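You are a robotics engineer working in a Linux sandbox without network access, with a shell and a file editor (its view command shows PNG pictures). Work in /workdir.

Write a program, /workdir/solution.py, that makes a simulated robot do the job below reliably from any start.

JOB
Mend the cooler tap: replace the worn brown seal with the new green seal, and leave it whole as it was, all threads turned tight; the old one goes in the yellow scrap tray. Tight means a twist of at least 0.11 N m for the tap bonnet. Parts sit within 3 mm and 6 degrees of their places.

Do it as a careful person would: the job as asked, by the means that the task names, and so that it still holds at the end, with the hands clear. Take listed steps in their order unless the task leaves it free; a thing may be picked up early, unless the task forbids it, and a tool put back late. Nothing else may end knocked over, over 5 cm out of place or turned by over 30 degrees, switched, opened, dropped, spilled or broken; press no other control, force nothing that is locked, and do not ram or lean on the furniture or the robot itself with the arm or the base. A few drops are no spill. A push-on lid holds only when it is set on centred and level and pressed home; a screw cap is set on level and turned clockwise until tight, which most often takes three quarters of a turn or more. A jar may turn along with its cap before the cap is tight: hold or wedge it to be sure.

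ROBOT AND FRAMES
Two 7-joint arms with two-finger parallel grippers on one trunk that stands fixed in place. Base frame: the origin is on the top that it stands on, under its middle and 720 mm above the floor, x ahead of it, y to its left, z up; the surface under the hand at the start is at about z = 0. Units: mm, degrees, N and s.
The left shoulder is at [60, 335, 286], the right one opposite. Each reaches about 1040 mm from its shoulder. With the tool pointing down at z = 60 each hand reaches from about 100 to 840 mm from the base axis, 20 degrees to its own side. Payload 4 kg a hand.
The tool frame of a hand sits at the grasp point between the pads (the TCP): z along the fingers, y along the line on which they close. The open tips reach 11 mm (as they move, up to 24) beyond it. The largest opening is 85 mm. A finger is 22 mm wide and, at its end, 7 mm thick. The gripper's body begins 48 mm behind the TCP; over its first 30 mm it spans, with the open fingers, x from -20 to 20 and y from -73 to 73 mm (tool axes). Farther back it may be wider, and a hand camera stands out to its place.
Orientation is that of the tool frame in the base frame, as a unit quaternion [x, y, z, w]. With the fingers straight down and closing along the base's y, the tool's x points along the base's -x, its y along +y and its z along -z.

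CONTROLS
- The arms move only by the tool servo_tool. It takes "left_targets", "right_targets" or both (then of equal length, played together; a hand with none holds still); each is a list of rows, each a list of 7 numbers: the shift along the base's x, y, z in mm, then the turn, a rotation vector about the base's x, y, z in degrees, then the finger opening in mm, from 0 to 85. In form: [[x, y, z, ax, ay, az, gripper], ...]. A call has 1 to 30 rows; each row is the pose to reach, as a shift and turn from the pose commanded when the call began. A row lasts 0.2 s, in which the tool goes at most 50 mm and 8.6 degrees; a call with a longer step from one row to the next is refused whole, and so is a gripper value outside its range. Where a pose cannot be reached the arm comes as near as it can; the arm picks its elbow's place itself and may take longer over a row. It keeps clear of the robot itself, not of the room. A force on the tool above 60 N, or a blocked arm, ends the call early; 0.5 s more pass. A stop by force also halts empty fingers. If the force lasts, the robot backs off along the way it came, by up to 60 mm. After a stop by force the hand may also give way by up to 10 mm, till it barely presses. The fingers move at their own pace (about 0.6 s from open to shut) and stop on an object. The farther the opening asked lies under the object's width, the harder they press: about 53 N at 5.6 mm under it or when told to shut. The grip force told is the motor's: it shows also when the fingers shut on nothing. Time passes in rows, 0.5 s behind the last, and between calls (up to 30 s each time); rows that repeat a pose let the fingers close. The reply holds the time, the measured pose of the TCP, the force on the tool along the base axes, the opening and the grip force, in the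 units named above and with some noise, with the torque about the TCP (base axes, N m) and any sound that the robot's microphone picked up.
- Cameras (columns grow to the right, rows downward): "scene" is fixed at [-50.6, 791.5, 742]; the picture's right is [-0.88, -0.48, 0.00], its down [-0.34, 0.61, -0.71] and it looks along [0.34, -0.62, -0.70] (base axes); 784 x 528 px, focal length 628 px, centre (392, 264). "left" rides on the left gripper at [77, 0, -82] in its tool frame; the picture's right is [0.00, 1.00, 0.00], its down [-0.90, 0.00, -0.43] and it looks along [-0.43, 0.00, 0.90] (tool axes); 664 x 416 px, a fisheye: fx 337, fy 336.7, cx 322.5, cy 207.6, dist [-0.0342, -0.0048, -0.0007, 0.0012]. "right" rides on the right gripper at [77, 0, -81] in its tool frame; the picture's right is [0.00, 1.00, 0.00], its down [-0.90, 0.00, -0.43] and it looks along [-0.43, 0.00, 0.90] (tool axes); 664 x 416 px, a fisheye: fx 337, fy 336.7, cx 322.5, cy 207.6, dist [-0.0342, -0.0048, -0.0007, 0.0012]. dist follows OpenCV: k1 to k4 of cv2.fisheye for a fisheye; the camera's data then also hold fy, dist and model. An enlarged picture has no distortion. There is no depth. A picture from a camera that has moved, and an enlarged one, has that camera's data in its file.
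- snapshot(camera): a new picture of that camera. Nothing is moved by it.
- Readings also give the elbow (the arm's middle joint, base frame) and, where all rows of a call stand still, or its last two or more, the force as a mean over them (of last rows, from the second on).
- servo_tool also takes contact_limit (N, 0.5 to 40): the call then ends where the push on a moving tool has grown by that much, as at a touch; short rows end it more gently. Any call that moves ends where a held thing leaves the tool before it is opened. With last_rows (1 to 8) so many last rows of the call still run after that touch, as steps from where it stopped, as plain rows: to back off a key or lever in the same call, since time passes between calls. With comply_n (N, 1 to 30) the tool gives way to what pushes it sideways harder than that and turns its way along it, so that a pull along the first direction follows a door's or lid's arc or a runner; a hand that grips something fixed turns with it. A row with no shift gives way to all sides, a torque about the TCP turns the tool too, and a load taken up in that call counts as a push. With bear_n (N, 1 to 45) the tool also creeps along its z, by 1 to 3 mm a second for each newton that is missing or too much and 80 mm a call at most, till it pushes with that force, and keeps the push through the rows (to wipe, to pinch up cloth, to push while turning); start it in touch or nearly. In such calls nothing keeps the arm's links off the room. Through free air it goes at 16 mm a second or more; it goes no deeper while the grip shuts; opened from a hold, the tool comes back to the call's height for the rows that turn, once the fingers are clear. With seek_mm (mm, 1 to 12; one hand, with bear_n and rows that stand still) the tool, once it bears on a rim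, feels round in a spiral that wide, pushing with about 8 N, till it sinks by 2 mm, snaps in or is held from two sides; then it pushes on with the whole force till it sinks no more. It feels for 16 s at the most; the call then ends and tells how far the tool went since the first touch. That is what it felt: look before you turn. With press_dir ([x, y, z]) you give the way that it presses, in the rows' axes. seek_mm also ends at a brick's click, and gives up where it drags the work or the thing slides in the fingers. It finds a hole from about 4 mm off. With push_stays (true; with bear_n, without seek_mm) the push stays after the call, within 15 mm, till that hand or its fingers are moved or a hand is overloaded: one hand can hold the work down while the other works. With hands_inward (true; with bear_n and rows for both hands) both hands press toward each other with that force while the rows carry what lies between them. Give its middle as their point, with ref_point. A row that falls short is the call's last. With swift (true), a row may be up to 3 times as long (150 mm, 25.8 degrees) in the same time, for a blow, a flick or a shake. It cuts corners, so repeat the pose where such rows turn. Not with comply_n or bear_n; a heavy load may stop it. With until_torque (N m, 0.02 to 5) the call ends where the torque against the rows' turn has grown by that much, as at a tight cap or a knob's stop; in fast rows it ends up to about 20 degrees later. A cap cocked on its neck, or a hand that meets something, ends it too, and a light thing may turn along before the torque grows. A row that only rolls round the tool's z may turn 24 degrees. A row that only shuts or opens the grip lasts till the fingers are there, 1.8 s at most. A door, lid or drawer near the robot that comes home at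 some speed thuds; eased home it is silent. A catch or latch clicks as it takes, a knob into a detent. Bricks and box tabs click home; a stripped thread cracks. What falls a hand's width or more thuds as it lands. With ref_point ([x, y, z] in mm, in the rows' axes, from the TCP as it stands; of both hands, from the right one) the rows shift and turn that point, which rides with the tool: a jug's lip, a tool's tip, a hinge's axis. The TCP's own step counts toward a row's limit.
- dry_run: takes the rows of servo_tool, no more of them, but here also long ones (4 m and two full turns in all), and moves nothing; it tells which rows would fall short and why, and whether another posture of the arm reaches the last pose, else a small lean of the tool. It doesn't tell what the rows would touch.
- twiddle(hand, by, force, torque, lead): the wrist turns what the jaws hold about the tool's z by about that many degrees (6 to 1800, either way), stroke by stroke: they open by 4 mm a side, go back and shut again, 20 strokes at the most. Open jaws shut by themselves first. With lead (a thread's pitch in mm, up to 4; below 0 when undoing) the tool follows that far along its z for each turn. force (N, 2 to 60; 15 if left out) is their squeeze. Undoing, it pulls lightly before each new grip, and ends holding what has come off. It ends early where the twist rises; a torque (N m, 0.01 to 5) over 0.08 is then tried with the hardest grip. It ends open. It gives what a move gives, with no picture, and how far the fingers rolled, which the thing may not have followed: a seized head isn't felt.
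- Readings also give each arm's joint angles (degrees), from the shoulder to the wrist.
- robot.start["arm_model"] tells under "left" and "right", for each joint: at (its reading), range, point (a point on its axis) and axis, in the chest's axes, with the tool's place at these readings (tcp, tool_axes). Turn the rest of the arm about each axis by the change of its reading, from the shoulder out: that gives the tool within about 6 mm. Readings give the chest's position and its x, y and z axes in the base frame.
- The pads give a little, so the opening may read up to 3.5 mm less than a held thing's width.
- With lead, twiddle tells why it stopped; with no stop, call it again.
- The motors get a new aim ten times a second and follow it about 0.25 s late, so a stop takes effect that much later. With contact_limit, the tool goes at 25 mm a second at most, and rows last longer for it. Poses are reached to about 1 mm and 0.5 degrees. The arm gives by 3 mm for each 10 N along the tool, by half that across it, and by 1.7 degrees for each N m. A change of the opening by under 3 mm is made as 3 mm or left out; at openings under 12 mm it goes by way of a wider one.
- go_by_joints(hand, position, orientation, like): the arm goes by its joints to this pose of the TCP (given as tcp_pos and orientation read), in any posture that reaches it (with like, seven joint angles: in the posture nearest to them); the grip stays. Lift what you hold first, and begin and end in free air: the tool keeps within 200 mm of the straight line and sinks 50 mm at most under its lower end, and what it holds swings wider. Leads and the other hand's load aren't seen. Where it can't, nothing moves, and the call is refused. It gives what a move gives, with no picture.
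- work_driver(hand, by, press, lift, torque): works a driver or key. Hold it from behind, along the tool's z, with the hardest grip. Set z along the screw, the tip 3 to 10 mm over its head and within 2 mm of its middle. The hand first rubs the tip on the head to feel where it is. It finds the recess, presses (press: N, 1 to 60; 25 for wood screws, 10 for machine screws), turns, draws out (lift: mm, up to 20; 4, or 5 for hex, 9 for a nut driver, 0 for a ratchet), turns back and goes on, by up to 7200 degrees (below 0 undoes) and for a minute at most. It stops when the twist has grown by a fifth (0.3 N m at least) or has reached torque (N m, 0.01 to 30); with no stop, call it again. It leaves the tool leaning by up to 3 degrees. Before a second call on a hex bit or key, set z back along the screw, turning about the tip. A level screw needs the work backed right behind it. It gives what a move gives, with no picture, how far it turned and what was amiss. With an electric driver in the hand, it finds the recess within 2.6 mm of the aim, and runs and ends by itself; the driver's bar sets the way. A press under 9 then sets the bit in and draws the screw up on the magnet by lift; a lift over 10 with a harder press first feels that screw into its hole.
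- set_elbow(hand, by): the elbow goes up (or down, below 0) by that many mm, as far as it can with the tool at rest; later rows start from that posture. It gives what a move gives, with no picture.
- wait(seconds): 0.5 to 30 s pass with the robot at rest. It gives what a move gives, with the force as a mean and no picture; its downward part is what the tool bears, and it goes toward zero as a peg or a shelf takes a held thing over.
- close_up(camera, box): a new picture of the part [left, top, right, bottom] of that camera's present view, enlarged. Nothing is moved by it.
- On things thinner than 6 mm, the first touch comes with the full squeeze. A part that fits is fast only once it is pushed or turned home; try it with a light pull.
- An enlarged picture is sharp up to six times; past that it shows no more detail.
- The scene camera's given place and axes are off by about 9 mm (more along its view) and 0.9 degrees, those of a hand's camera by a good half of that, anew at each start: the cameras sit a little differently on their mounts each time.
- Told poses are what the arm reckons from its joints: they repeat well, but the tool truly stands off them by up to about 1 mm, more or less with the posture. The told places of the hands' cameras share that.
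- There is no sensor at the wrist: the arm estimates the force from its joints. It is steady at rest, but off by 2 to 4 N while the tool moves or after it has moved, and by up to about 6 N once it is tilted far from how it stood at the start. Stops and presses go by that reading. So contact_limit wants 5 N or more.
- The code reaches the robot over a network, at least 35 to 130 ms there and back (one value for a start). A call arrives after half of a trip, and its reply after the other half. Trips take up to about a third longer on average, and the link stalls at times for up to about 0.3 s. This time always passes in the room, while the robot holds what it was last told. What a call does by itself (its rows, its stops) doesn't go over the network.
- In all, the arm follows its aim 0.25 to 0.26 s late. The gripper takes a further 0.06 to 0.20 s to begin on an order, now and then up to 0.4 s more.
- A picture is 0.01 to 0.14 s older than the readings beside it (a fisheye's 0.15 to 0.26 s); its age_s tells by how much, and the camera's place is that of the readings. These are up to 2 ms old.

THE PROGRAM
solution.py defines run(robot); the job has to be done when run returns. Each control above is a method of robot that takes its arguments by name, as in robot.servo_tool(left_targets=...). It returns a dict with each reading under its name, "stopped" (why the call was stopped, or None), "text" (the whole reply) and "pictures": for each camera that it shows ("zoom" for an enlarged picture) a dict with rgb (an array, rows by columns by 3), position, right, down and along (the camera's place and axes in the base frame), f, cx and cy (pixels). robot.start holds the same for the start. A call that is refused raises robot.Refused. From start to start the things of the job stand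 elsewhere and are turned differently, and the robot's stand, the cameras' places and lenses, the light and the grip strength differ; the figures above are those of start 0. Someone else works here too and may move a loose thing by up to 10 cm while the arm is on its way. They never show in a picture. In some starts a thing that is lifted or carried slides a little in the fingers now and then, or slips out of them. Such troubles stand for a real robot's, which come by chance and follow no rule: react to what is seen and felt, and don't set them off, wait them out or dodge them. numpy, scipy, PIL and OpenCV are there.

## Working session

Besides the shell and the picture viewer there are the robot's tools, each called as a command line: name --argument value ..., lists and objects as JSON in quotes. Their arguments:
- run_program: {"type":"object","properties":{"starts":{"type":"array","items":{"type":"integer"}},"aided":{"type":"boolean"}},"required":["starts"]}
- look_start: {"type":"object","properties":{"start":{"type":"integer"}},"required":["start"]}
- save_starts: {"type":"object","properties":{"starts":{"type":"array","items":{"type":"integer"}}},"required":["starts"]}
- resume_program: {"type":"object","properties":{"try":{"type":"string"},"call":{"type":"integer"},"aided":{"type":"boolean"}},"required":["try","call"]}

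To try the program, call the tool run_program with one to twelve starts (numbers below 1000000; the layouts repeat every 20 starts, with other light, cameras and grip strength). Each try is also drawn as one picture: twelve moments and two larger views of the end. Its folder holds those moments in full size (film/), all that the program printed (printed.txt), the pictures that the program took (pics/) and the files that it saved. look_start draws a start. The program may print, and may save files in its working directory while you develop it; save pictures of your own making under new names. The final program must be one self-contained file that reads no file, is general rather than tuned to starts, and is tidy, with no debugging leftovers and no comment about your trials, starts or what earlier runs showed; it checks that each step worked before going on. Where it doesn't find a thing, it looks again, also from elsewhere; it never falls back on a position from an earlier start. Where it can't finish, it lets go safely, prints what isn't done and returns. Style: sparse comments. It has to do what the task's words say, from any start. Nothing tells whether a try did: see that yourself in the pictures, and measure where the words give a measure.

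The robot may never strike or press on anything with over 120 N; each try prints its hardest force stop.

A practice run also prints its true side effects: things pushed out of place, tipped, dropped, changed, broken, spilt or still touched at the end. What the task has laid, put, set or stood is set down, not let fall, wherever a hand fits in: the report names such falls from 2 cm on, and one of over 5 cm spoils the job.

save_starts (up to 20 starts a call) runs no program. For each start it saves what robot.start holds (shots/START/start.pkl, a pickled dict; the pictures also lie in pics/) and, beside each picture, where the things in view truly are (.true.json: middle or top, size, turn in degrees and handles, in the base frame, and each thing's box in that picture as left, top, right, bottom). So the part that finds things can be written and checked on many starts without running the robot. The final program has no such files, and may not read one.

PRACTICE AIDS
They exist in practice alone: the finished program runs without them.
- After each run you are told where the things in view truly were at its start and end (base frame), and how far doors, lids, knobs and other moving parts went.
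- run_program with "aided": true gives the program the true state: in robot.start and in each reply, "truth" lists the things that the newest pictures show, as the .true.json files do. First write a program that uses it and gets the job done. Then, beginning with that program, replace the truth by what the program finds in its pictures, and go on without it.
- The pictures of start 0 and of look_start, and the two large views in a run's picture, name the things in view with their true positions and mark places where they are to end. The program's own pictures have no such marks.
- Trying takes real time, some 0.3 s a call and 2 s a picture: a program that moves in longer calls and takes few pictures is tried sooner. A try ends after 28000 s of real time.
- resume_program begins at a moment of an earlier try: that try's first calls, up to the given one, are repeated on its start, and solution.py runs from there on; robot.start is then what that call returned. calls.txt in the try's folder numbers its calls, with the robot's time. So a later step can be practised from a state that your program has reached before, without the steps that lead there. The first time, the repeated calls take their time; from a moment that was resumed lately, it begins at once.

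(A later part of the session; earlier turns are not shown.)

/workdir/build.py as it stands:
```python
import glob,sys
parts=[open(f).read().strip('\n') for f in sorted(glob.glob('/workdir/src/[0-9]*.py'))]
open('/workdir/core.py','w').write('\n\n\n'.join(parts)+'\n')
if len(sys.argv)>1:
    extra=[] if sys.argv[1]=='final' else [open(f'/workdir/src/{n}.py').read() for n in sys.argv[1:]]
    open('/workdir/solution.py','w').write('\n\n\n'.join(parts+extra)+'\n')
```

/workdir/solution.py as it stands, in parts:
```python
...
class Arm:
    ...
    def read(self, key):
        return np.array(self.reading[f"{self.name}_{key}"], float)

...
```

```bash
cd /workdir && cat src/70_job.py
```

```text
# ---------------------------------------------------------------- the job

PITCH, THREAD = 3.0, 9.0
TIGHT, TWIST_DOUBT = 0.11, 0.15
TILTS = (0, 15, -15, 30, -30, 45, -42, 55)
RIGHTING_TILTS = (0, -20, -28, -36, -44, 20, 46, 54, 62, 70)


class Job:
    def __init__(self, robot):
        self.robot = robot
        self.arms = [Arm(robot, "left"), Arm(robot, "right")]
        self.paddle = Part("paddle", PADDLE, "blue", 87, (20.7, 0, 7), [
            ((0, 0, 10), ALONG_Y, 20), ((20.7, 0, 7), ALONG_X, 61), ((36, 0, 5.5), ALONG_Y, 29),
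            ((0, 0, 10), ALONG_Z, 19)])
        self.bonnet = Part("bonnet", BONNET, "cream", 52.3, (0, 0, 17), [
            ((0, 0, 15), ROUND, 38.5), ((0, 0, 17), ROUND, 38.5), ((0, 0, 17), ALONG_Z, 34)])
        self.spring = Part("spring", SPRING, "steel", 58, (0, 0, 12), [
            ((0, 0, 17.5), ROUND, 14.5), ((0, 0, 12), ROUND, 14.5), ((0, 0, 12), ALONG_Z, 23.5)], sure=0.22)
        self.old_seal, self.new_seal = (Part(name, SEAL, colour, 40, (0, 0, 10), [
            ((0, 0, 37.5), ROUND, 6), ((0, 0, 10), ROUND, 20.5), ((0, 0, 37.5), ROUND, 6)])
            for name, colour in (("worn seal", "brown"), ("new seal", "green")))
        self.parts = [self.paddle, self.bonnet, self.spring, self.old_seal, self.new_seal]
        self.room = Room(self.arms, self.parts)
        self.arm = self.worker = self.held = None
        self.first_views = [arm.view(robot.start["pictures"][arm.name]) for arm in self.arms]
        self.scene_error = np.zeros(3)
        self.tap_yaw = None

    # ------------------------------------------------------------ finding things

    def scene(self):
        view = View(self.robot.snapshot(camera="scene")["pictures"]["scene"])
        view.p = view.p - self.scene_error
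        return view

    def survey(self):
        """Find the tap, the leaflet, the tray and the new seal, and get the better arm ready."""
        views, tried = [View(self.robot.start["pictures"]["scene"])], []
        for arm in self.arms:
            if not arm.parked:
                arm.rise()
        for _ in range(3):
            views.append(self.scene())
            tap = spot_tap(views, tried) or spot_tap([arm.snapshot() for arm in self.arms], tried)
            if tap is not None:
                tried.append(tap.p)
                self.lay_out(tap, views)
                self.worker = min(self.arms, key=self.unease)
                self.use(self.worker)
                if self.find_tap(views):
                    return
            self.park_all()
            views = []
        raise GiveUp("the tap is not to be found")

    def take_stock(self):
        """See the tray and the new seal from close by before anything is taken apart."""
        seal = self.new_seal
        self.find_tray()
        if seal.body is not None:
            wide = self.look_over(seal.centre)
            seal.body = self.track(seal, wide, 25) if wide else None
        if seal.body is None:
            self.search(seal)

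    def unease(self, arm):
        """How ill an arm suits the tap: too near, too far, or standing back by the leaflet."""
        tap = self.room.stand
        distance = apart(arm.base, tap.p)
        return max(distance - 480, 2.2 * (400 - distance)) + max((tap.p - arm.base) @ tap.R[:, 0], 0) / 3

    def lay_out(self, tap, views):
        """Set the tap, whole, into the room, and round it what the scene camera shows."""
        self.set_tap(tap.p, tap.R)
        for part in self.parts[:4]:
            part.on_tap, part.body = True, self.seated(part)
        self.room.leaflet = find_leaflet(views + self.first_views, tap)
        self.room.fence()
        self.room.bare[:] = False
        self.room.tray = self.new_seal.body = None
        self.take_in(views)

    def take_in(self, views):
        """Note the bare table in the pictures, and roughly where the tray and the new seal stand."""
        def places(*looks):
            return [at_height(p, 0) for p in spot_colour(views, *looks) if self.room.on_bench(p)]

        for view in views:
            self.room.note_bare(view)
        if self.room.tray is None:
            for point in places("yellow", 15, (2500, 20000), (95, 120))[:1]:
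                self.room.tray = Body(ROUGH_TRAY, point)
        if self.new_seal.body is None and self.new_seal.last_seen is None:
            for point in places("green", 10, (120, 1200), (30, 50))[:1]:
                self.new_seal.body = Body(SEAL, point, margin=10)

    def use(self, arm):
        """Make this arm the one that works, with the other stood out of its way."""
        if arm is not self.arm:
            self.park_all(but=arm)
            arm.ready()
            self.arm = arm
        if arm.mount is None:
            self.calibrate(arm)

    def arms_in_turn(self):
        return sorted(self.arms, key=lambda arm: arm is not self.arm)

    @property
    def free_arms(self):
        """The arms that may handle parts: not a spare one whose elbow could swing into the leaflet."""
        return [arm for arm in self.arms
                if arm is self.worker or all(body.distance(arm.shoulder) > 280 for body in self.room.leaflet)]

    def park_all(self, but=None):
        if self.arm is not None:
            self.withdraw()
        self.arm = None
        for arm in self.arms:
            if arm is not but and not arm.parked:
                arm.park()

    def withdraw(self):
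        arm = self.arm
        if not self.room.travel(arm, arm.rolled(arm.base + READY_OUT * direction(arm.home_bearing) + READY_Z * UP, 0)):
            arm.rise()

    def calibrate(self, arm):
        """Measure how the hand's camera sits on its mount, over bare table."""
        tried = 0
        for _, spot in self.room.spots(arm):
            out = direction(arm.bearing(spot))
            side = np.cross(UP, out)
            stations = ((40 * side, 200, 0), (-40 * side, 200, 0), (-30 * out, 200, 50), (0 * out, 150, 90),
                        (0 * out, 150, -90), (20 * out, 190, -45))
            poses = [arm.rolled(spot + shift + z * UP, roll) for shift, z, roll in stations]
            if not np.isfinite(self.room.cost(arm, poses, 85)).all():
                continue
            arm.opening, views = 85, []
            for pose in poses:
                if self.room.travel(arm, pose):
                    self.still()
                    views.append(arm.snapshot())
            if len(views) > 3:
                arm.grey = np.median([view.grey for view in views], 0)
                arm.mount = calibrate(views, spot)
            if arm.mount is not None:
                return self.take_in(views)
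            tried += 1
            if tried == 3:
                break
        raise GiveUp(f"the {arm.name} hand's camera could not be measured")

    def still(self):
        self.arm.nudge(0)

    def look_over(self, point, heights=(200, 150, 260, 340), suits=None):
        """A wide picture of the point from a place over it that suits; None if the hand can get to none."""
        arm = self.arm
        for tilt, z in itertools.product((0, 25, -25, 45), heights):
            poses = [Pose(at_height(point, 20), yaw, tilt).backed(z - 20) for yaw in YAWS]
            poses = [pose for pose in poses if suits is None or suits(pose.p + pose.R @ CAMERA)]
            costs = self.room.cost(arm, poses, arm.opening, grip=self.held) + arm.rolling(poses)
            if any(self.room.travel(arm, pose, grip=self.held) for pose in cheapest(poses, costs)[:2]):
                self.still()
                return arm.snapshot()
        return None

    def find_tap(self, views):
        """Measure the tap from close by, and correct all that the scene camera showed by its error there."""
        rough = self.room.stand.p
        for heights in ((210, 250), (300, 340), (170,)):
            wide = self.look_over(rough, heights)
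            blobs = [blob for blob in wide.blobs("blue", 97, 300, 4000) if apart(blob, rough) < 90] if wide else []
            for blob in sorted(blobs, key=lambda blob: apart(blob, rough))[:2]:
                head, score = fit_tap(self.arm.close_up(wide, blob, 70), HEAD, blob, 6)
                if score > SURE:
                    self.scene_error = rough - head.p
                    for view in views:
                        view.p = view.p - self.scene_error
                    self.lay_out(head, views)
                    self.take_in([wide])
                    return True
        return False

    def set_tap(self, p, R):
        self.room.stand = Body(STAND, at_height(p, 0), R)
        for part in self.parts:
            if part.on_tap:
                part.body = Body(part.shape, at_height(p, part.body.p[2]), R)

    def seated(self, part, above=0.0):
        home = part.home or self.room.stand
        return Body(part.shape, at_height(home.p, part.seat + above), home.R)

    def tap_bodies(self, but=None):
        return [self.room.stand] + [part.body for part in self.parts if part.on_tap and part is not but]

    def track(self, part, wide, reach):
        """The part's pose if it still lies about as it did, else None."""
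        before, point = part.body, part.centre
        views = [self.arm.close_up(wide, point + 6 * UP, 50 + reach)]
        # In shadow, the bonnet's side is as dark as the table.
        colour = None if part is self.bonnet else part.colour
        others = self.room.screens(part, self.arm)
        alike = [before.turned(a * UP) for a in range(-20, 21, 10)]
        body, score = fit(views, alike, reach, LEVEL, [UP], others, colour)
        _, rival = fit(views, part.resting(point, self.room.floor(point)), reach, LEVEL, [UP], others, colour)
        return body if score > max(part.sure, 0.8 * rival) else None

    def inspect(self, part, place):
        """The part's pose near the place, from close pictures from three sides; None if it is not there."""
        def suits(eye):
            return all(angle_between(eye - place, view.p - place) > 25 for view in views) \
                and not any(body.hides(place + 10 * UP, eye) for body in others if body.distance(place + 10 * UP) > 0)

        if self.room.tray is not None and apart(place, self.room.tray.p) < 130:
            self.find_tray()
        views, others = [], self.room.screens(part, self.arm)
        for _ in range(3):
            wide = self.look_over(place, (place[2] + 130, place[2] + 190), suits)
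            if wide is not None:
                views.append(self.arm.close_up(wide, place + 8 * UP, 70))
        if len(views) < 2:
            return None
        body, score = None, 0.0
        if place[2] < 40:
            body, score = fit(views, part.resting(place, self.room.floor(place)), 22, LEVEL, [UP], others, part.colour)
        if score < 1.5 * part.sure:
            leaning, better = fit(views, part.leaning(place + 8 * UP), 26, FREE, FREE, others, part.colour)
            if better / 1.2 > score:
                body, score = leaning, better / 1.2
        return body if score > part.sure and -OVERLAP < body.gap(others) < 2 * OVERLAP else None

    def candidates(self, part, wide, middle):
        """Scores and places for the part round the middle of a wide picture; the best are checked in enlarged ones."""
        def judge(view, point):
            body, score = fit([view], part.resting(point, self.room.floor(point)), 20, LEVEL, [], others, part.colour)
            return score + 0.2 * wide.bare_round(body) ** 3, body.world(part.middle)

        cells, others = self.room.cells + 12 * UP, self.room.screens(part, self.arm)
        coloured = wide.sample(wide.mask(part.colour) * (1 - wide.mask("table")), cells) * (apart(cells, middle) < 330)
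        coloured[coloured > 0] *= wide.shows(cells[coloured > 0], others)
        heat = blur(coloured, 2) - blur(coloured, 7)
        places = []
        for point in cheapest(cells[heat > 0.06], -heat[heat > 0.06]):
            if len(places) < 24 and (not places or apart(places, point).min() > 30) and self.room.on_bench(point):
                places.append(point)
        hints = sorted((judge(wide, point) for point in places), key=lambda hint: -hint[0])
        return [judge(self.arm.close_up(wide, point, 60), point) for score, point in hints[:6] if score > 0.06]

    def hiding_places(self, part):
        """Places to inspect for a lost part: after each look round, the likeliest that is left."""
        def promise(hint):
            score, place = hint
            return score * 0.7 ** part.misses(place, 40) - apart(place, near) / 3000

        near, tap, hints = part.last_seen, self.room.stand.p, []
        for point in self.room.lookouts(near, [150, 320]):
            wide = self.look_over(point, (220, 280))
            hints += self.candidates(part, wide, point) if wide else []
            if hints:
                _, best = max(hints, key=promise)
                hints = [(score if apart(place, best) > 25 else 0, place) for score, place in hints]
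                yield best
            if point is near and apart(near, tap) < 70:
                yield tap + (part.seat + part.middle[2] + 4) * UP

    def search(self, part):
        """Find a part that is not where it was."""
        tap = self.room.stand.p
        part.lose()
        if part.last_seen is None:
            part.last_seen = tap
        if apart(part.last_seen, tap) < 40 and part.misses(tap, 10) < 2 and self.seen_on_tap(part):
            return
        for arm in self.arms_in_turn():
            self.use(arm)
            inspected = []
            for place in self.hiding_places(part):
                if all(length(place - other) > 20 for other in inspected):
                    inspected.append(place)
                    part.body = self.inspect(part, place)
                    if part.body is not None:
                        part.on_tap = part.body.upright and apart(part.body.p, tap) < 4
                        return
        raise GiveUp(f"the {part.name} is not to be found")

    def over_tap(self, part):
        """Bring the hand over the tap, turned as it takes this part; gives the gripping pose."""
        self.use(self.worker)
        if self.held is None:
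            self.arm.opening = part.opening
        pose = self.tap_pose(part)
        if not self.room.travel(self.arm, pose.at(HOVER_Z), grip=self.held):
            raise Trouble("no way to the tap")
        self.arm.settle(pose.at(HOVER_Z))
        return pose

    def tap_pose(self, part):
        stand = self.room.stand
        point = stand.p + (part.seat + part.grip) * UP
        if part is not self.paddle and self.tap_yaw is not None:
            return Pose(point, self.tap_yaw)
        yaws = heading(stand.R[:, 0]) + np.array([0, 180]) if part is self.paddle else YAWS
        poses = [Pose(point, yaw) for yaw in yaws]
        poses = cheapest(poses, self.room.access(self.worker, poses, part.opening, self.tap_bodies()))
        if not poses:
            raise GiveUp(f"the hand cannot reach the {part.name} on the tap")
        if part is not self.paddle:
< truncated lines 312-509 >
...ble where it should")
        self.let_go(grip.body(pose))
        arm.go(arm.pose.backed(NEARBY), pose.hover(), step=25)
        self.room.taken.pop()
        return True

    def is_bare(self, spot):
        self.still()
        view = self.arm.snapshot()
        disc = grid(np.arange(-45, 46, 3), np.arange(-45, 46, 3), [0])[:, :, 0] + spot
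        seen = view.shows(disc) & (apart(disc, spot) < 45) & ~self.held.body(self.arm.pose).hides(disc, view.p, -5)
        return (view.sample(view.mask("table"), disc)[seen] < 0.5).sum() < 30

    def put_aside(self, near=None):
        grip, spots = self.held, self.room.spots(self.worker, near=near)
        if not self.set_down(spots):
            grip.tilt = grip.pose.tilt
            if not self.set_down(spots):
                raise GiveUp(f"there is no room to put the {grip.part.name} down")

    def take_off(self, part):
        """Lift a part off the tap."""
        if part is self.bonnet:
            return self.unscrew()
        arm = self.worker
        pose = self.over_tap(part).raised(part.body.p[2] - part.seat)
        if part is self.paddle:
            pose = Pose(pose.p, pose.yaw + wrap(2 * (heading(part.body.R[:, 0]) - pose.yaw)) / 2)
            arm.go(pose.at(HOVER_Z))
        grip = Grip(part, part.body, pose, part.width)
        part.failed.append(pose)
        self.close_on(grip)
        part.failed.pop()
        self.hold(grip, arm.pose)
        arm.nudge(12, step=3)
        arm.go(arm.pose.at(HOVER_Z), step=15)
        self.check_held()

    def fetch(self, part):
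        """Get the part upright into the working hand, shifting or righting it first if need be."""
        for _ in range(7):
            if part.body is None:
                self.search(part)
            if part.on_tap:
                self.take_off(part)
                self.put_aside()
            elif part.body.upright and self.pick([self.worker], part.plain_grips(part.body, [0])):
                return
            else:
                self.shift(part)
                part.lose()
        raise Trouble(f"the {part.name} could not be righted")

    def pick_anyhow(self, part):
        """Take up a part that lies badly, if possible so that it is righted in setting it down."""
        body, spots = part.body, self.room.spots(self.worker, [part.body])
        handy = [(cost, spot) for cost, spot in spots if cost < 2 * AWKWARD]
        if not body.upright and self.pick(self.free_arms, part.righting_grips(body, RIGHTING_TILTS), handy):
            return True
        spare = [arm for arm in self.arms if arm not in self.free_arms]
        return any(self.pick(arms, grips(body, TILTS), spots)
                   for arms in (self.free_arms, spare) for grips in (part.plain_grips, part.tight_grips))

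    def shift(self, part, near=None):
        """Move a part that lies badly to a free place, or else the loose part that is in the way."""
        beside = [other for other in self.parts if other is not part and other.loose and not self.in_tray(other)
                  and apart(other.centre, part.centre) < 70]
        if not any(self.pick_anyhow(one) for one in [part] + beside):
            part.lose()
            raise Trouble(f"the {part.name} lies where no hand can take it")
        self.put_aside(near)

    def insert(self, part, rest=0.0):
        """Lower the held part onto the tap until it rests so far above its seat."""
        arm, grip = self.arm, self.held
        pose = self.over_tap(part)
        pose = grip.placing(self.room.stand.p + (part.seat + rest) * UP, pose.yaw)
        if part is self.paddle:
            pose = grip.placing(self.seated(part).p, pose.yaw + wrap(heading(self.room.stand.R[:, 0])
                                                                     - heading(grip.body(pose).R[:, 0])))
        entry = 64 if part.shape is SEAL else 101
        above = pose.raised(entry - part.seat - rest + 8)
        arm.go(above.at(max(above.p[2], HOVER_Z)))
        arm.go(above, step=5, contact_limit=10)
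        arm.settle(above)
        high = self.lower(pose, 8)
        if high > 9 or part is self.bonnet:
            arm.play([np.zeros(6)] * 5, bear_n=8, seek_mm=4)
            high = arm.pose.p[2] - pose.p[2]
        if high > 9:
            raise Trouble(f"the {part.name} does not go onto the tap")
        return pose

    def confirm(self, part, within=3.0):
        """Draw the open hand up and see that the part sits in its seat."""
        self.arm.go(self.arm.pose.at(HOVER_Z), step=20)
        part.last_seen = self.room.stand.p
        if not self.seen_on_tap(part) or part.body.p[2] > part.seat + within:
            raise Trouble(f"the {part.name} is not in its seat")

    def strokes(self):
        """The widest range of rolls, up to 240 degrees, that the hand can turn through on the bonnet."""
        arm, rolls = self.arm, np.arange(-130, 131, 10)
        point = self.room.stand.p + 82 * UP
        costs = self.room.cost(arm, [arm.rolled(point, roll) for roll in rolls], 56, self.tap_bodies())
        runs = [(j - i, -costs[i:j + 1].max(), i, j) for i, j in itertools.combinations(range(len(rolls)), 2)
                if 4 <= j - i <= 24 and np.isfinite(costs[i:j + 1]).all()]
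        if not runs:
            raise GiveUp("there is no room to turn the bonnet")
        _, _, i, j = max(runs)
        return float(rolls[i]), float(rolls[j])

    def regrip(self, roll):
        """Open the hand, roll it round the bonnet and grip again."""
        arm, part = self.arm, self.bonnet
        arm.grip(54)
        arm.nudge(0, roll - arm.roll(arm.pose), swing=20)
        arm.go(arm.rolled(at_height(self.room.stand.p, part.body.p[2] + part.grip), roll))
        if abs(arm.grip(0) - part.width) > 3.5:
            raise Trouble("the fingers missed the bonnet")

    def stroke(self, by, **options):
        """Turn the bonnet, following its thread; True if the twist stopped it."""
        arm, part = self.arm, self.bonnet
        before, rise = arm.roll(arm.pose), max(PITCH * by / 360, part.seat - part.body.p[2])
        stopped = arm.nudge(rise, by, **options)
        part.body.p[2] = min(part.body.p[2] + rise * (arm.roll(arm.pose) - before) / by, part.seat + THREAD)
        return stopped

    def twist(self):
        """Turn the gripped bonnet on by small steps and let go; gives the twist that it withstood."""
        def bear(roll):
            self.arm.play([(0, 0, 0, 0, 0, roll)] * 5)
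            return float(self.arm.read("torque")[2])

        rest = held = bear(0)
        for _ in range(7):
            if held - rest < 3 * TIGHT:
                held = bear(-2)
        self.arm.grip(54)
        return held - bear(0)

    # ------------------------------------------------------------ the steps

    def remove(self, part):
        if part.body is None:
            self.search(part)
        if part.on_tap:
            self.over_tap(part)
            if part is self.spring:
                self.measure_axis(RIM, 0, [part.body, self.old_seal.body])
            elif part.home is None:
                if part is self.paddle:
                    self.measure_axis(HEAD, 0, spins=[UP])
                else:
                    self.measure_axis(BONNET, part.seat, [self.old_seal.body])
                part.home = self.room.stand
            self.take_off(part)
            self.put_aside()
        elif part.body.bottom > 2:
            self.shift(part)
            self.search(part)

    def unscrew(self):
        arm, part = self.worker, self.bonnet
        self.over_tap(part)
        first, last = self.strokes()
        pose = arm.rolled(part.body.world(part.grip * UP), first)
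        arm.go(pose.at(HOVER_Z))
        self.close_on(Grip(part, part.body, pose, part.width))
        for _ in range(int(2200 / (last - first))):
            self.stroke(last - first, swing=20)
            if part.body.p[2] > part.seat + THREAD - 0.5:
                pose = arm.pose
                arm.nudge(6, contact_limit=7)
                if arm.pose.p[2] > pose.p[2] + 3:
                    self.hold(Grip(part, part.body, pose, part.width), pose)
                    arm.go(arm.pose.at(HOVER_Z), step=15)
                    self.check_held()
                    return
                arm.go(pose)
            self.regrip(first)
        raise Trouble("the bonnet does not come off")

    def in_tray(self, part):
        tray = self.room.tray
        return tray is not None and tray.shape is TRAY and part.loose \
            and (np.abs(tray.local(part.centre)[:2]) < [52, 37]).all()

    def scrap(self):
        part = self.old_seal
        for _ in range(6):
            if part.body is None:
                self.search(part)
            if part.on_tap:
                self.over_tap(part)
                self.measure_axis(RIM, 0, [part.body])
                self.take_off(part)
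            else:
                self.find_tray()
                if self.in_tray(part) and (not part.fell or len(part.failed) > 2):
                    return
                if not self.pick(self.free_arms, part.plain_grips(part.body, TILTS), self.tray_spot()):
                    if not self.in_tray(part):
                        self.shift(part, (self.room.stand.p + self.room.tray.p) / 2)
                        part.lose()
                        continue
                    if not self.pick_anyhow(part):
                        return
            self.find_tray()
            if not self.set_down(self.tray_spot(), check=False):
                self.put_aside((self.room.stand.p + self.room.tray.p) / 2)
                continue
            part.last_seen = part.centre
            part.body = self.track(part, self.find_tray(), 15)
            if self.in_tray(part):
                return
        raise GiveUp("the worn seal cannot be brought to the tray")

    def tray_spot(self):
        return [(0, self.room.tray.p + 4 * UP)]

    def install(self, part):
        self.fetch(part)
        self.insert(part)
        self.let_go(self.seated(part), True)
        self.confirm(part)

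    def screw_on(self):
        arm, part = self.worker, self.bonnet
        self.fetch(part)
        self.insert(part, THREAD)
        first, last = self.strokes()
        start = arm.roll(arm.pose)
        arm.nudge(0, min(first - start, -30), bear_n=6, until_torque=0.7)
        self.let_go(self.seated(part, THREAD + PITCH * (arm.roll(arm.pose) - start) / 360), True)
        for count in range(int(1500 / (last - first)) + 8):
            self.regrip(last - 4 * (count % 4))
            stopped = self.stroke(first - arm.roll(arm.pose), swing=10, until_torque=0.35)
            if stopped or part.body.p[2] < part.seat + 0.1:
                self.regrip(max(arm.roll(arm.pose), first + 20))
                twist = self.twist()
                if twist > TIGHT + TWIST_DOUBT:
                    self.confirm(part)
                    print(f"the bonnet withstands {twist:.2f} N m")
                    return
        raise Trouble("the bonnet does not get tight")

    def press_paddle(self):
        arm, part = self.worker, self.paddle
        self.fetch(part)
        self.insert(part)
        home = arm.heard("snap")
        for depth, push in ((18, {"contact_limit": 30}), (18, {"contact_limit": 40}), (8, {"bear_n": 45})):
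            if not home:
                arm.nudge(-depth, step=1.5, **push)
                home = arm.heard("snap")
        self.let_go(self.seated(part), True)
        home = home and not arm.heard("pop")
        self.confirm(part, 2.0)
        if abs(wrap(heading(part.body.R[:, 0]) - heading(self.room.stand.R[:, 0]))) > 4:
            raise Trouble("the paddle points the wrong way")
        if not home:
            raise Trouble("the paddle did not click home")

    def abandon(self):
        """Count the held part as lost, here."""
        self.held.part.last_seen, self.held.part.fell = self.arm.pose.p, True
        self.arm.opening, self.held = self.held.opening, None

    def recover(self, trouble):
        """Get the hand free and empty after a step that went wrong."""
        arm = self.arm
        if arm is None:
            if self.worker is not None:
                self.use(self.worker)
            return
        if self.held is not None and (isinstance(trouble, Dropped) or not self.holding()):
            self.abandon()
            arm.call("wait", seconds=2.0)
        if self.held is None:
            arm.grip(max(arm.opening, float(arm.read("grip_width")) + 14) if arm.read("grip_width") < 70 else 85)
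        pose = arm.pose
        if pose.p[2] < HOVER_Z - 20:
            with contextlib.suppress(OutOfReach, Blocked):
                arm.go(pose.backed(NEARBY), pose.hover(), step=5, contact_limit=30)
            if self.held is not None and length(arm.pose.p - pose.p) < 10:
                self.abandon()
                raise Trouble("the gripped part is fast in its place")
        if isinstance(trouble, (OutOfReach, Blocked)):
            arm.unwind()
        if self.held is not None:
            if isinstance(trouble, Blocked):
                self.held.tilt = self.held.pose.tilt
            self.put_aside()

    def attempt(self, step):
        trouble = None
        for _ in range(14):
            try:
                if trouble is not None:
                    self.recover(trouble)
                return step()
            except (Trouble, self.robot.Refused) as error:
                trouble = error
                print(f"{error}; trying again")
        raise GiveUp(str(trouble))

    def stop_safely(self):
        try:
            if self.held is not None:
                self.lower(self.arm.pose.at(20), 0)
                self.held = None
            if self.arm is not None:
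                self.recover(None)
                self.withdraw()
        except (Trouble, GiveUp, self.robot.Refused) as error:
            print(f"the hand could not be drawn back: {error}")

    def run(self):
        steps = [("find the tap", self.survey),
                 ("find the tray and the new seal", self.take_stock),
                 ("pull the paddle", lambda: self.remove(self.paddle)),
                 ("unscrew the bonnet", lambda: self.remove(self.bonnet)),
                 ("take the spring out", lambda: self.remove(self.spring)),
                 ("scrap the worn seal", self.scrap),
                 ("put the new seal in", lambda: self.install(self.new_seal)),
                 ("put the spring in", lambda: self.install(self.spring)),
                 ("screw the bonnet tight", self.screw_on),
                 ("press the paddle on", self.press_paddle)]
        for done, (name, step) in enumerate(steps):
            try:
                self.attempt(step)
            except GiveUp as reason:
                print(f"Stopped: {reason}. Not done: {', '.join(name for name, _ in steps[done:])}.")
                break
            print(f"done: {name}")
        self.stop_safely()


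def run(robot):
    Job(robot).run()
```

```bash
cd /workdir && sed -n 305,515p src/70_job.py
```

```text
            return Pose(point, self.tap_yaw)
        yaws = heading(stand.R[:, 0]) + np.array([0, 180]) if part is self.paddle else YAWS
        poses = [Pose(point, yaw) for yaw in yaws]
        poses = cheapest(poses, self.room.access(self.worker, poses, part.opening, self.tap_bodies()))
        if not poses:
            raise GiveUp(f"the hand cannot reach the {part.name} on the tap")
        if part is not self.paddle:
            self.tap_yaw = poses[0].yaw
        return poses[0]

    def tap_picture(self, z=85):
        self.still()
        return self.arm.close_up(self.arm.snapshot(), self.room.stand.p + z * UP, 55)

    def measure_axis(self, shape, z, others=(), spins=()):
        """Correct the tap's place from a close picture of a shape on its axis."""
        stand = self.room.stand
        body, score = fit([self.tap_picture()], [Body(shape, stand.p + z * UP, stand.R)], 3, spins=spins, others=others)
        if score > SURE:
            self.set_tap(body.p, body.R)
        return score > SURE

    def on_axis(self, part):
        """The part as it sits on the tap's axis now, or None if it is not there."""
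        view, guess = self.tap_picture(), self.seated(part)
        spins = [UP] if part is self.paddle else []
        guesses = [Body(part.shape, guess.p + z * UP, turn(a * UP) @ guess.R)
                   for a in (range(0, 360, 6) if spins else [0]) for z in range(-3, 30, 6)]
        others = [body for body in self.tap_bodies(part) if body.shape is STAND or body.top > part.seat + 20]
        body, score = fit([view], guesses, 3, [UP, self.arm.R[:, 1]], spins, others)
        if part.shape is SEAL:
            cup = body.world(grid(np.arange(-7, 8), np.arange(-7, 8), [18]).reshape(1, -1, 3))
            if view.sample(view.mask(part.colour), cup).mean() < 0.15:
                return None
        return body if score > SURE and apart(body.p, guess.p) < 4 and body.p[2] > part.seat - 7 else None

    def seen_on_tap(self, part):
        self.over_tap(part)
        part.body = self.on_axis(part)
        part.on_tap = part.body is not None
        return part.on_tap

    def find_tray(self):
        """Measure where the tray stands now; gives the picture that shows it."""
        for arm in [self.arm] if self.held else self.arms_in_turn():
            self.use(arm)
            for place in self.tray_hints():
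                for _ in range(2):
                    wide = self.look_over(place, (190, 250))
                    tray = self.fit_tray(wide, place) if wide else None
                    if tray is None:
                        break
                    if apart(tray.p, place) < 70:
                        self.room.tray = tray
                        return wide
                    place = tray.p
        raise (Trouble if self.held else GiveUp)("the scrap tray is not to be found")

    def fit_tray(self, wide, place):
        """The tray that a wide picture shows nearest to the place, or None."""
        blobs = filter(self.room.on_bench, wide.blobs("yellow", 15, 1500, 25000))
        for blob in sorted(blobs, key=lambda blob: apart(blob, place))[:3]:
            guesses = [Body(TRAY, at_height(blob, 0), turn(a * UP)) for a in range(0, 180, 4)]
            body, score = fit([wide], guesses, 40, spins=[UP])
            if score > (0.7 if apart(body.p, place) < 70 else 1) * SURE:
                return body
        return None

    def tray_hints(self):
        near, *others = self.room.lookouts((self.room.tray or self.room.stand).p, [220])
        yield near
        yield from filter(self.room.on_bench, spot_colour([self.scene()], "yellow", 15, (1500, 25000), (95, 120)))
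        yield from others

    # ------------------------------------------------------------ handling

    def plans(self, arms, grips, spots=()):
        """Costs, arms and grips that can take a part and then set it on one of the spots, the best first."""
        plans, known = [], {}
        for arm, width in itertools.product(arms, sorted({grip.width for grip in grips})):
            alike = [grip for grip in grips if grip.width == width]
            part, poses = alike[0].part, [grip.pose for grip in alike]
            reach = self.room.grasping(arm, alike)
            for cost, grip in cheapest(list(zip(reach + arm.rolling(poses) / 2, alike)), reach):
                kind = arm, width, round(grip.tilt)
                if spots and kind not in known:
                    known[kind] = min((option[0] for option in self.placings(arm, grip, spots)), default=np.inf)
                failures = sum(grip.pose.near(pose, 25, 25) for pose in part.failed)
                cost += grip.cost + known.get(kind, 0) + 60 * (arm is not self.arm) + 60 * failures
                plans.append((cost, arm, grip))
        return cheapest(plans, [plan[0] for plan in plans])

    def placings(self, arm, grip, spots):
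        """Costs, spots and poses for setting a gripped part down, the best first."""
        options = [(cost, spot, grip.placing(spot, yaw)) for cost, spot in spots for yaw in YAWS]
        poses = [pose for _, _, pose in options]
        costs = self.room.access(arm, poses, grip.opening, [grip.part.body]) + arm.rolling(poses)
        costs += [cost for cost, _, _ in options]
        return cheapest([(cost, *option[1:]) for cost, option in zip(costs, options)], costs)

    def foresee(self, grip, options, spots):
        """Order the ways to set a part down by how well it can then be taken on toward the tap, too."""
        part, upright = grip.part, grip.body(options[0][2]).upright
        options, sources = options[:60 if upright else 600], {}
        for index, (_, _, pose) in enumerate(options):
            body = grip.body(pose)
            later = part.plain_grips(body, [0]) if upright else part.righting_grips(body, RIGHTING_TILTS)
            sources.update(dict.fromkeys(later, index))
        onward = np.full(len(options), 1000.0)
        arms, spots = ([self.worker], ()) if upright else (self.free_arms, spots)
        for cost, _, later in self.plans(arms, list(sources), spots):
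            onward[sources[later]] = min(onward[sources[later]], cost)
        return cheapest(options, onward + [option[0] for option in options])

    def close_on(self, grip):
        """Go down round the part and grip it."""
        arm, part = self.arm, grip.part
        if arm.go(grip.pose, step=5, contact_limit=10) and length(arm.pose.p - grip.pose.p) > 4:
            part.lose()
            raise Trouble(f"the fingers met something beside the {part.name}")
        width = arm.grip(0)
        if width < 3 or abs(width - grip.width) > (3.5 if part.body.upright and not grip.tight else 9):
            arm.grip(grip.opening)
            part.lose()
            raise Trouble(f"the fingers missed the {part.name}")

    def hold(self, grip, pose):
        """Note that the fingers have taken the part, at this pose."""
        part = grip.part
        self.held = Grip(part, grip.body(grip.pose), pose, float(self.arm.read("grip_width")),
                         grip.tilt + pose.tilt - grip.pose.tilt, tight=grip.tight)
        part.body, part.on_tap = None, False

    def holding(self):
        return self.arm.read("grip_width") > 2.5

    def check_held(self):
        if not self.holding():
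            raise Dropped(f"the {self.held.part.name} is not in the fingers")

    def pick(self, arms, grips, spots=()):
        """Take a part from the table; False if none of the grips will do."""
        for _, arm, grip in self.plans(arms, grips, spots)[:6]:
            self.use(arm)
            arm.opening = grip.opening
            if self.room.travel(arm, grip.pose.hover(), then=[grip.pose.backed(NEARBY), grip.pose]):
                break
        else:
            return False
        part = grip.part
        part.failed.append(grip.pose)
        self.sight(grip, 15)
        if arm.go(grip.pose.hover(), grip.pose.backed(NEARBY), step=5, contact_limit=15):
            raise Trouble(f"the hand met something over the {part.name}")
        self.sight(grip, 5)
        arm.settle(grip.pose.backed(NEARBY))
        self.close_on(grip)
        self.hold(grip, arm.pose)
        arm.go(grip.pose.raised(10), grip.pose.raised(10).backed(NEARBY), grip.pose.hover(), step=25)
        self.check_held()
        part.failed.pop()
        return True

    def sight(self, grip, reach):
        """Look at the part again and aim the grip anew."""
        part, before = grip.part, grip.part.body
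        part.last_seen = part.centre
        self.still()
        part.body = body = self.track(part, self.arm.snapshot(), reach)
        if body is None:
            raise Trouble(f"the {part.name} is not as it was")
        spin, old = part.spin(before, body), grip.pose
        grip.pose = Pose(part.centre + turn(spin * UP) @ (old.p - part.last_seen), old.yaw + spin, old.tilt)
        if not grip.pose.near(old, 2, 3) and self.room.grasping(self.arm, [grip])[0] == np.inf:
            raise Trouble(f"the {part.name} needs another grip")

    def lower(self, pose, beyond):
        """Go down to the pose, or a little beyond, until a touch; gives how far above it that came."""
        arm = self.arm
        arm.go(pose.raised(-beyond), step=2.5, contact_limit=7)
        return arm.pose.p[2] - pose.p[2]

    def let_go(self, body, on_tap=False):
        grip = self.held
        self.check_held()
        self.held = None
        grip.part.body, grip.part.on_tap, grip.part.fell = body, on_tap, False
        self.arm.grip(grip.opening)

    def set_down(self, spots, check=True):
        """Rest the held part on one of the spots; False if none can be reached."""
        arm, grip = self.arm, self.held
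        options = self.placings(arm, grip, spots)
        for _, spot, pose in (self.foresee(grip, options, spots) if check and options else options)[:12]:
            if self.room.travel(arm, pose.hover(), then=[pose], grip=grip):
                break
        else:
            return False
        self.room.taken.append(spot)
        if check and not self.is_bare(spot):
            raise Trouble(f"the place for the {grip.part.name} is not free")
        arm.go(pose.raised(24))
        high = self.lower(pose, 12)
        if high < -11 or high > 12 and not check:
            raise Trouble(f"the {grip.part.name} does not meet the table where it should")
        self.let_go(grip.body(pose))
        arm.go(arm.pose.backed(NEARBY), pose.hover(), step=25)
        self.room.taken.pop()
        return True

    def is_bare(self, spot):
```

```bash
cd /workdir && python3 build.py >/dev/null; time timeout 550 python3 ex/sim.py 2>&1 | tail -25
```

```text
0 right ok 17s 18 [([400, 20], 0), ([140, 160], 0), ([380, -40], 0), ([258, 80], 0), ([460, -20], 30)] ['r30']
1 right ok 19s 18 [([300, 140], 0), ([280, 260], 0), ([340, -100], 0), ([340, -200], 0), ([208, -220], -15)] ['r-15']
2 right ok 16s 16 [([360, -200], 0), ([480, -180], 0), ([200, -80], 0), ([570, -42], 0)] []
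3 right ok 16s 16 [([360, -200], 0), ([480, -180], 0), ([200, -80], 0), ([570, -42], 0)] []
4 right ok 17s 18 [([140, 158], 0), ([400, 20], 0), ([440, -40], 0), ([258, 80], 0), ([140, 40], -30)] ['r-30']
5 right ok 18s 18 [([160, 158], 0), ([460, 40], 0), ([160, 40], 0), ([308, 80], 0), ([420, 160], 15)] ['r15']
6 right ok 17s 18 [([160, 158], 0), ([180, 60], 0), ([420, -40], 0), ([308, 80], 0), ([440, 40], 15)] ['r15']
7 left ok 16s 18 [([240, -200], 0), ([260, -140], 0), ([140, -160], 0), ([340, -240], 0), ([258, -570], 0)] ['r0']
8 right ok 18s 18 [([180, 138], 0), ([460, 0], 0), ([180, 20], 0), ([308, 80], 0), ([220, -60], -30)] ['r-30']
9 left ok 19s 18 [([300, 140], 0), ([340, 240], 0), ([340, -100], 0), ([208, -220], 0), ([340, 40], -15)] ['l-15']
10 left ok 13s 16 [([240, -338], 0), ([260, 100], 0), ([300, -40], 0), ([183, -132], 0)] []
11 right ok 16s 16 [([360, -200], 0), ([480, -180], 0), ([600, -180], 0), ([570, -42], 0)] []
12 right ok 15s 16 [([480, -180], 0), ([360, -280], 0), ([200, -60], 0), ([570, -42], 0)] []
13 right ok 16s 16 [([360, -200], 0), ([480, -180], 0), ([200, 60], 0), ([570, -42], 0)] []
14 right ok 15s 18 [([140, 158], 0), ([140, 20], 0), ([360, -20], 0), ([258, 80], 0), ([180, -40], -30)] ['r-30']
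15 right ok 13s 16 [([160, 98], 0), ([180, 0], 0), ([300, -40], 0), ([308, 80], 0)] []
16 right ok 17s 16 [([480, -180], 0), ([200, -60], 0), ([220, 80], 0), ([570, -42], 0)] []
17 left ok 18s 18 [([300, 140], 0), ([360, 240], 0), ([480, 280], 0), ([208, -220], 0), ([340, 40], -15)] ['l-15']
18 right ok 16s 16 [([360, -200], 0), ([480, -180], 0), ([600, -180], 0), ([570, -42], 0)] []
19 right ok 17s 18 [([160, 158], 0), ([180, 60], 0), ([420, 200], 0), ([308, 80], 0), ([200, 200], 30)] ['r30']
real	2m49.565s
user	5m21.719s
sys	0m5.809s
```

```bash
cd /workdir && python3 build.py final && cp solution.py final_049.py && rm -rf src_049 && cp -r src src_049 && python3 - <<'E'
import ast,sys
src=open('solution.py').read()
t=ast.parse(src)
# unused names check
names={}
for n in ast.walk(t):
    if isinstance(n,ast.Name) and isinstance(n.ctx,ast.Load): names[n.id]=names.get(n.id,0)+1
    if isinstance(n,ast.Attribute): names[n.attr]=names.get(n.attr,0)+ (1 if isinstance(n.ctx,ast.Load) else 0)
for n in ast.walk(t):
    if isinstance(n,(ast.FunctionDef,ast.ClassDef)) and not names.get(n.name) and not n.name.startswith('__'): print('unused def',n.name)
    if isinstance(n,ast.Name) and isinstance(n.ctx,ast.Store) and not names.get(n.id) and n.id!='_': print('unused name',n.id,n.lineno)
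    if isinstance(n,ast.Attribute) and isinstance(n.ctx,ast.Store) and not names.get(n.attr): print('unused attr',n.attr,n.lineno)
for f in ast.walk(t):
    if isinstance(f,ast.FunctionDef):
        st={n.id for n in ast.walk(f) if isinstance(n,ast.Name) and isinstance(n.ctx,ast.Store)}|{a.arg for a in f.args.args}
        ld={n.id for n in ast.walk(f) if isinstance(n,ast.Name) and isinstance(n.ctx,ast.Load)}
        u=st-ld-{'_','self'}
        if u: print('unused local',f.name,u)
E
head -30 solution.py; grep -n "open(\|pickle\|truth" solution.py
```

```text
"""Mend the cooler tap: strip it, swap the worn seal for the new one and build it up again."""
import contextlib
import functools
import itertools

import cv2
import numpy as np
from scipy.optimize import least_squares
from scipy.sparse.csgraph import dijkstra
from scipy.spatial.transform import Rotation

UP = np.array([0.0, 0.0, 1.0])


class Trouble(Exception):
    """A step did not work and may be tried again."""


class Dropped(Trouble):
    """The held part left the fingers."""


class OutOfReach(Trouble):
    """The arm fell short of a pose."""


class Blocked(Trouble):
    """Something held the arm back."""
```

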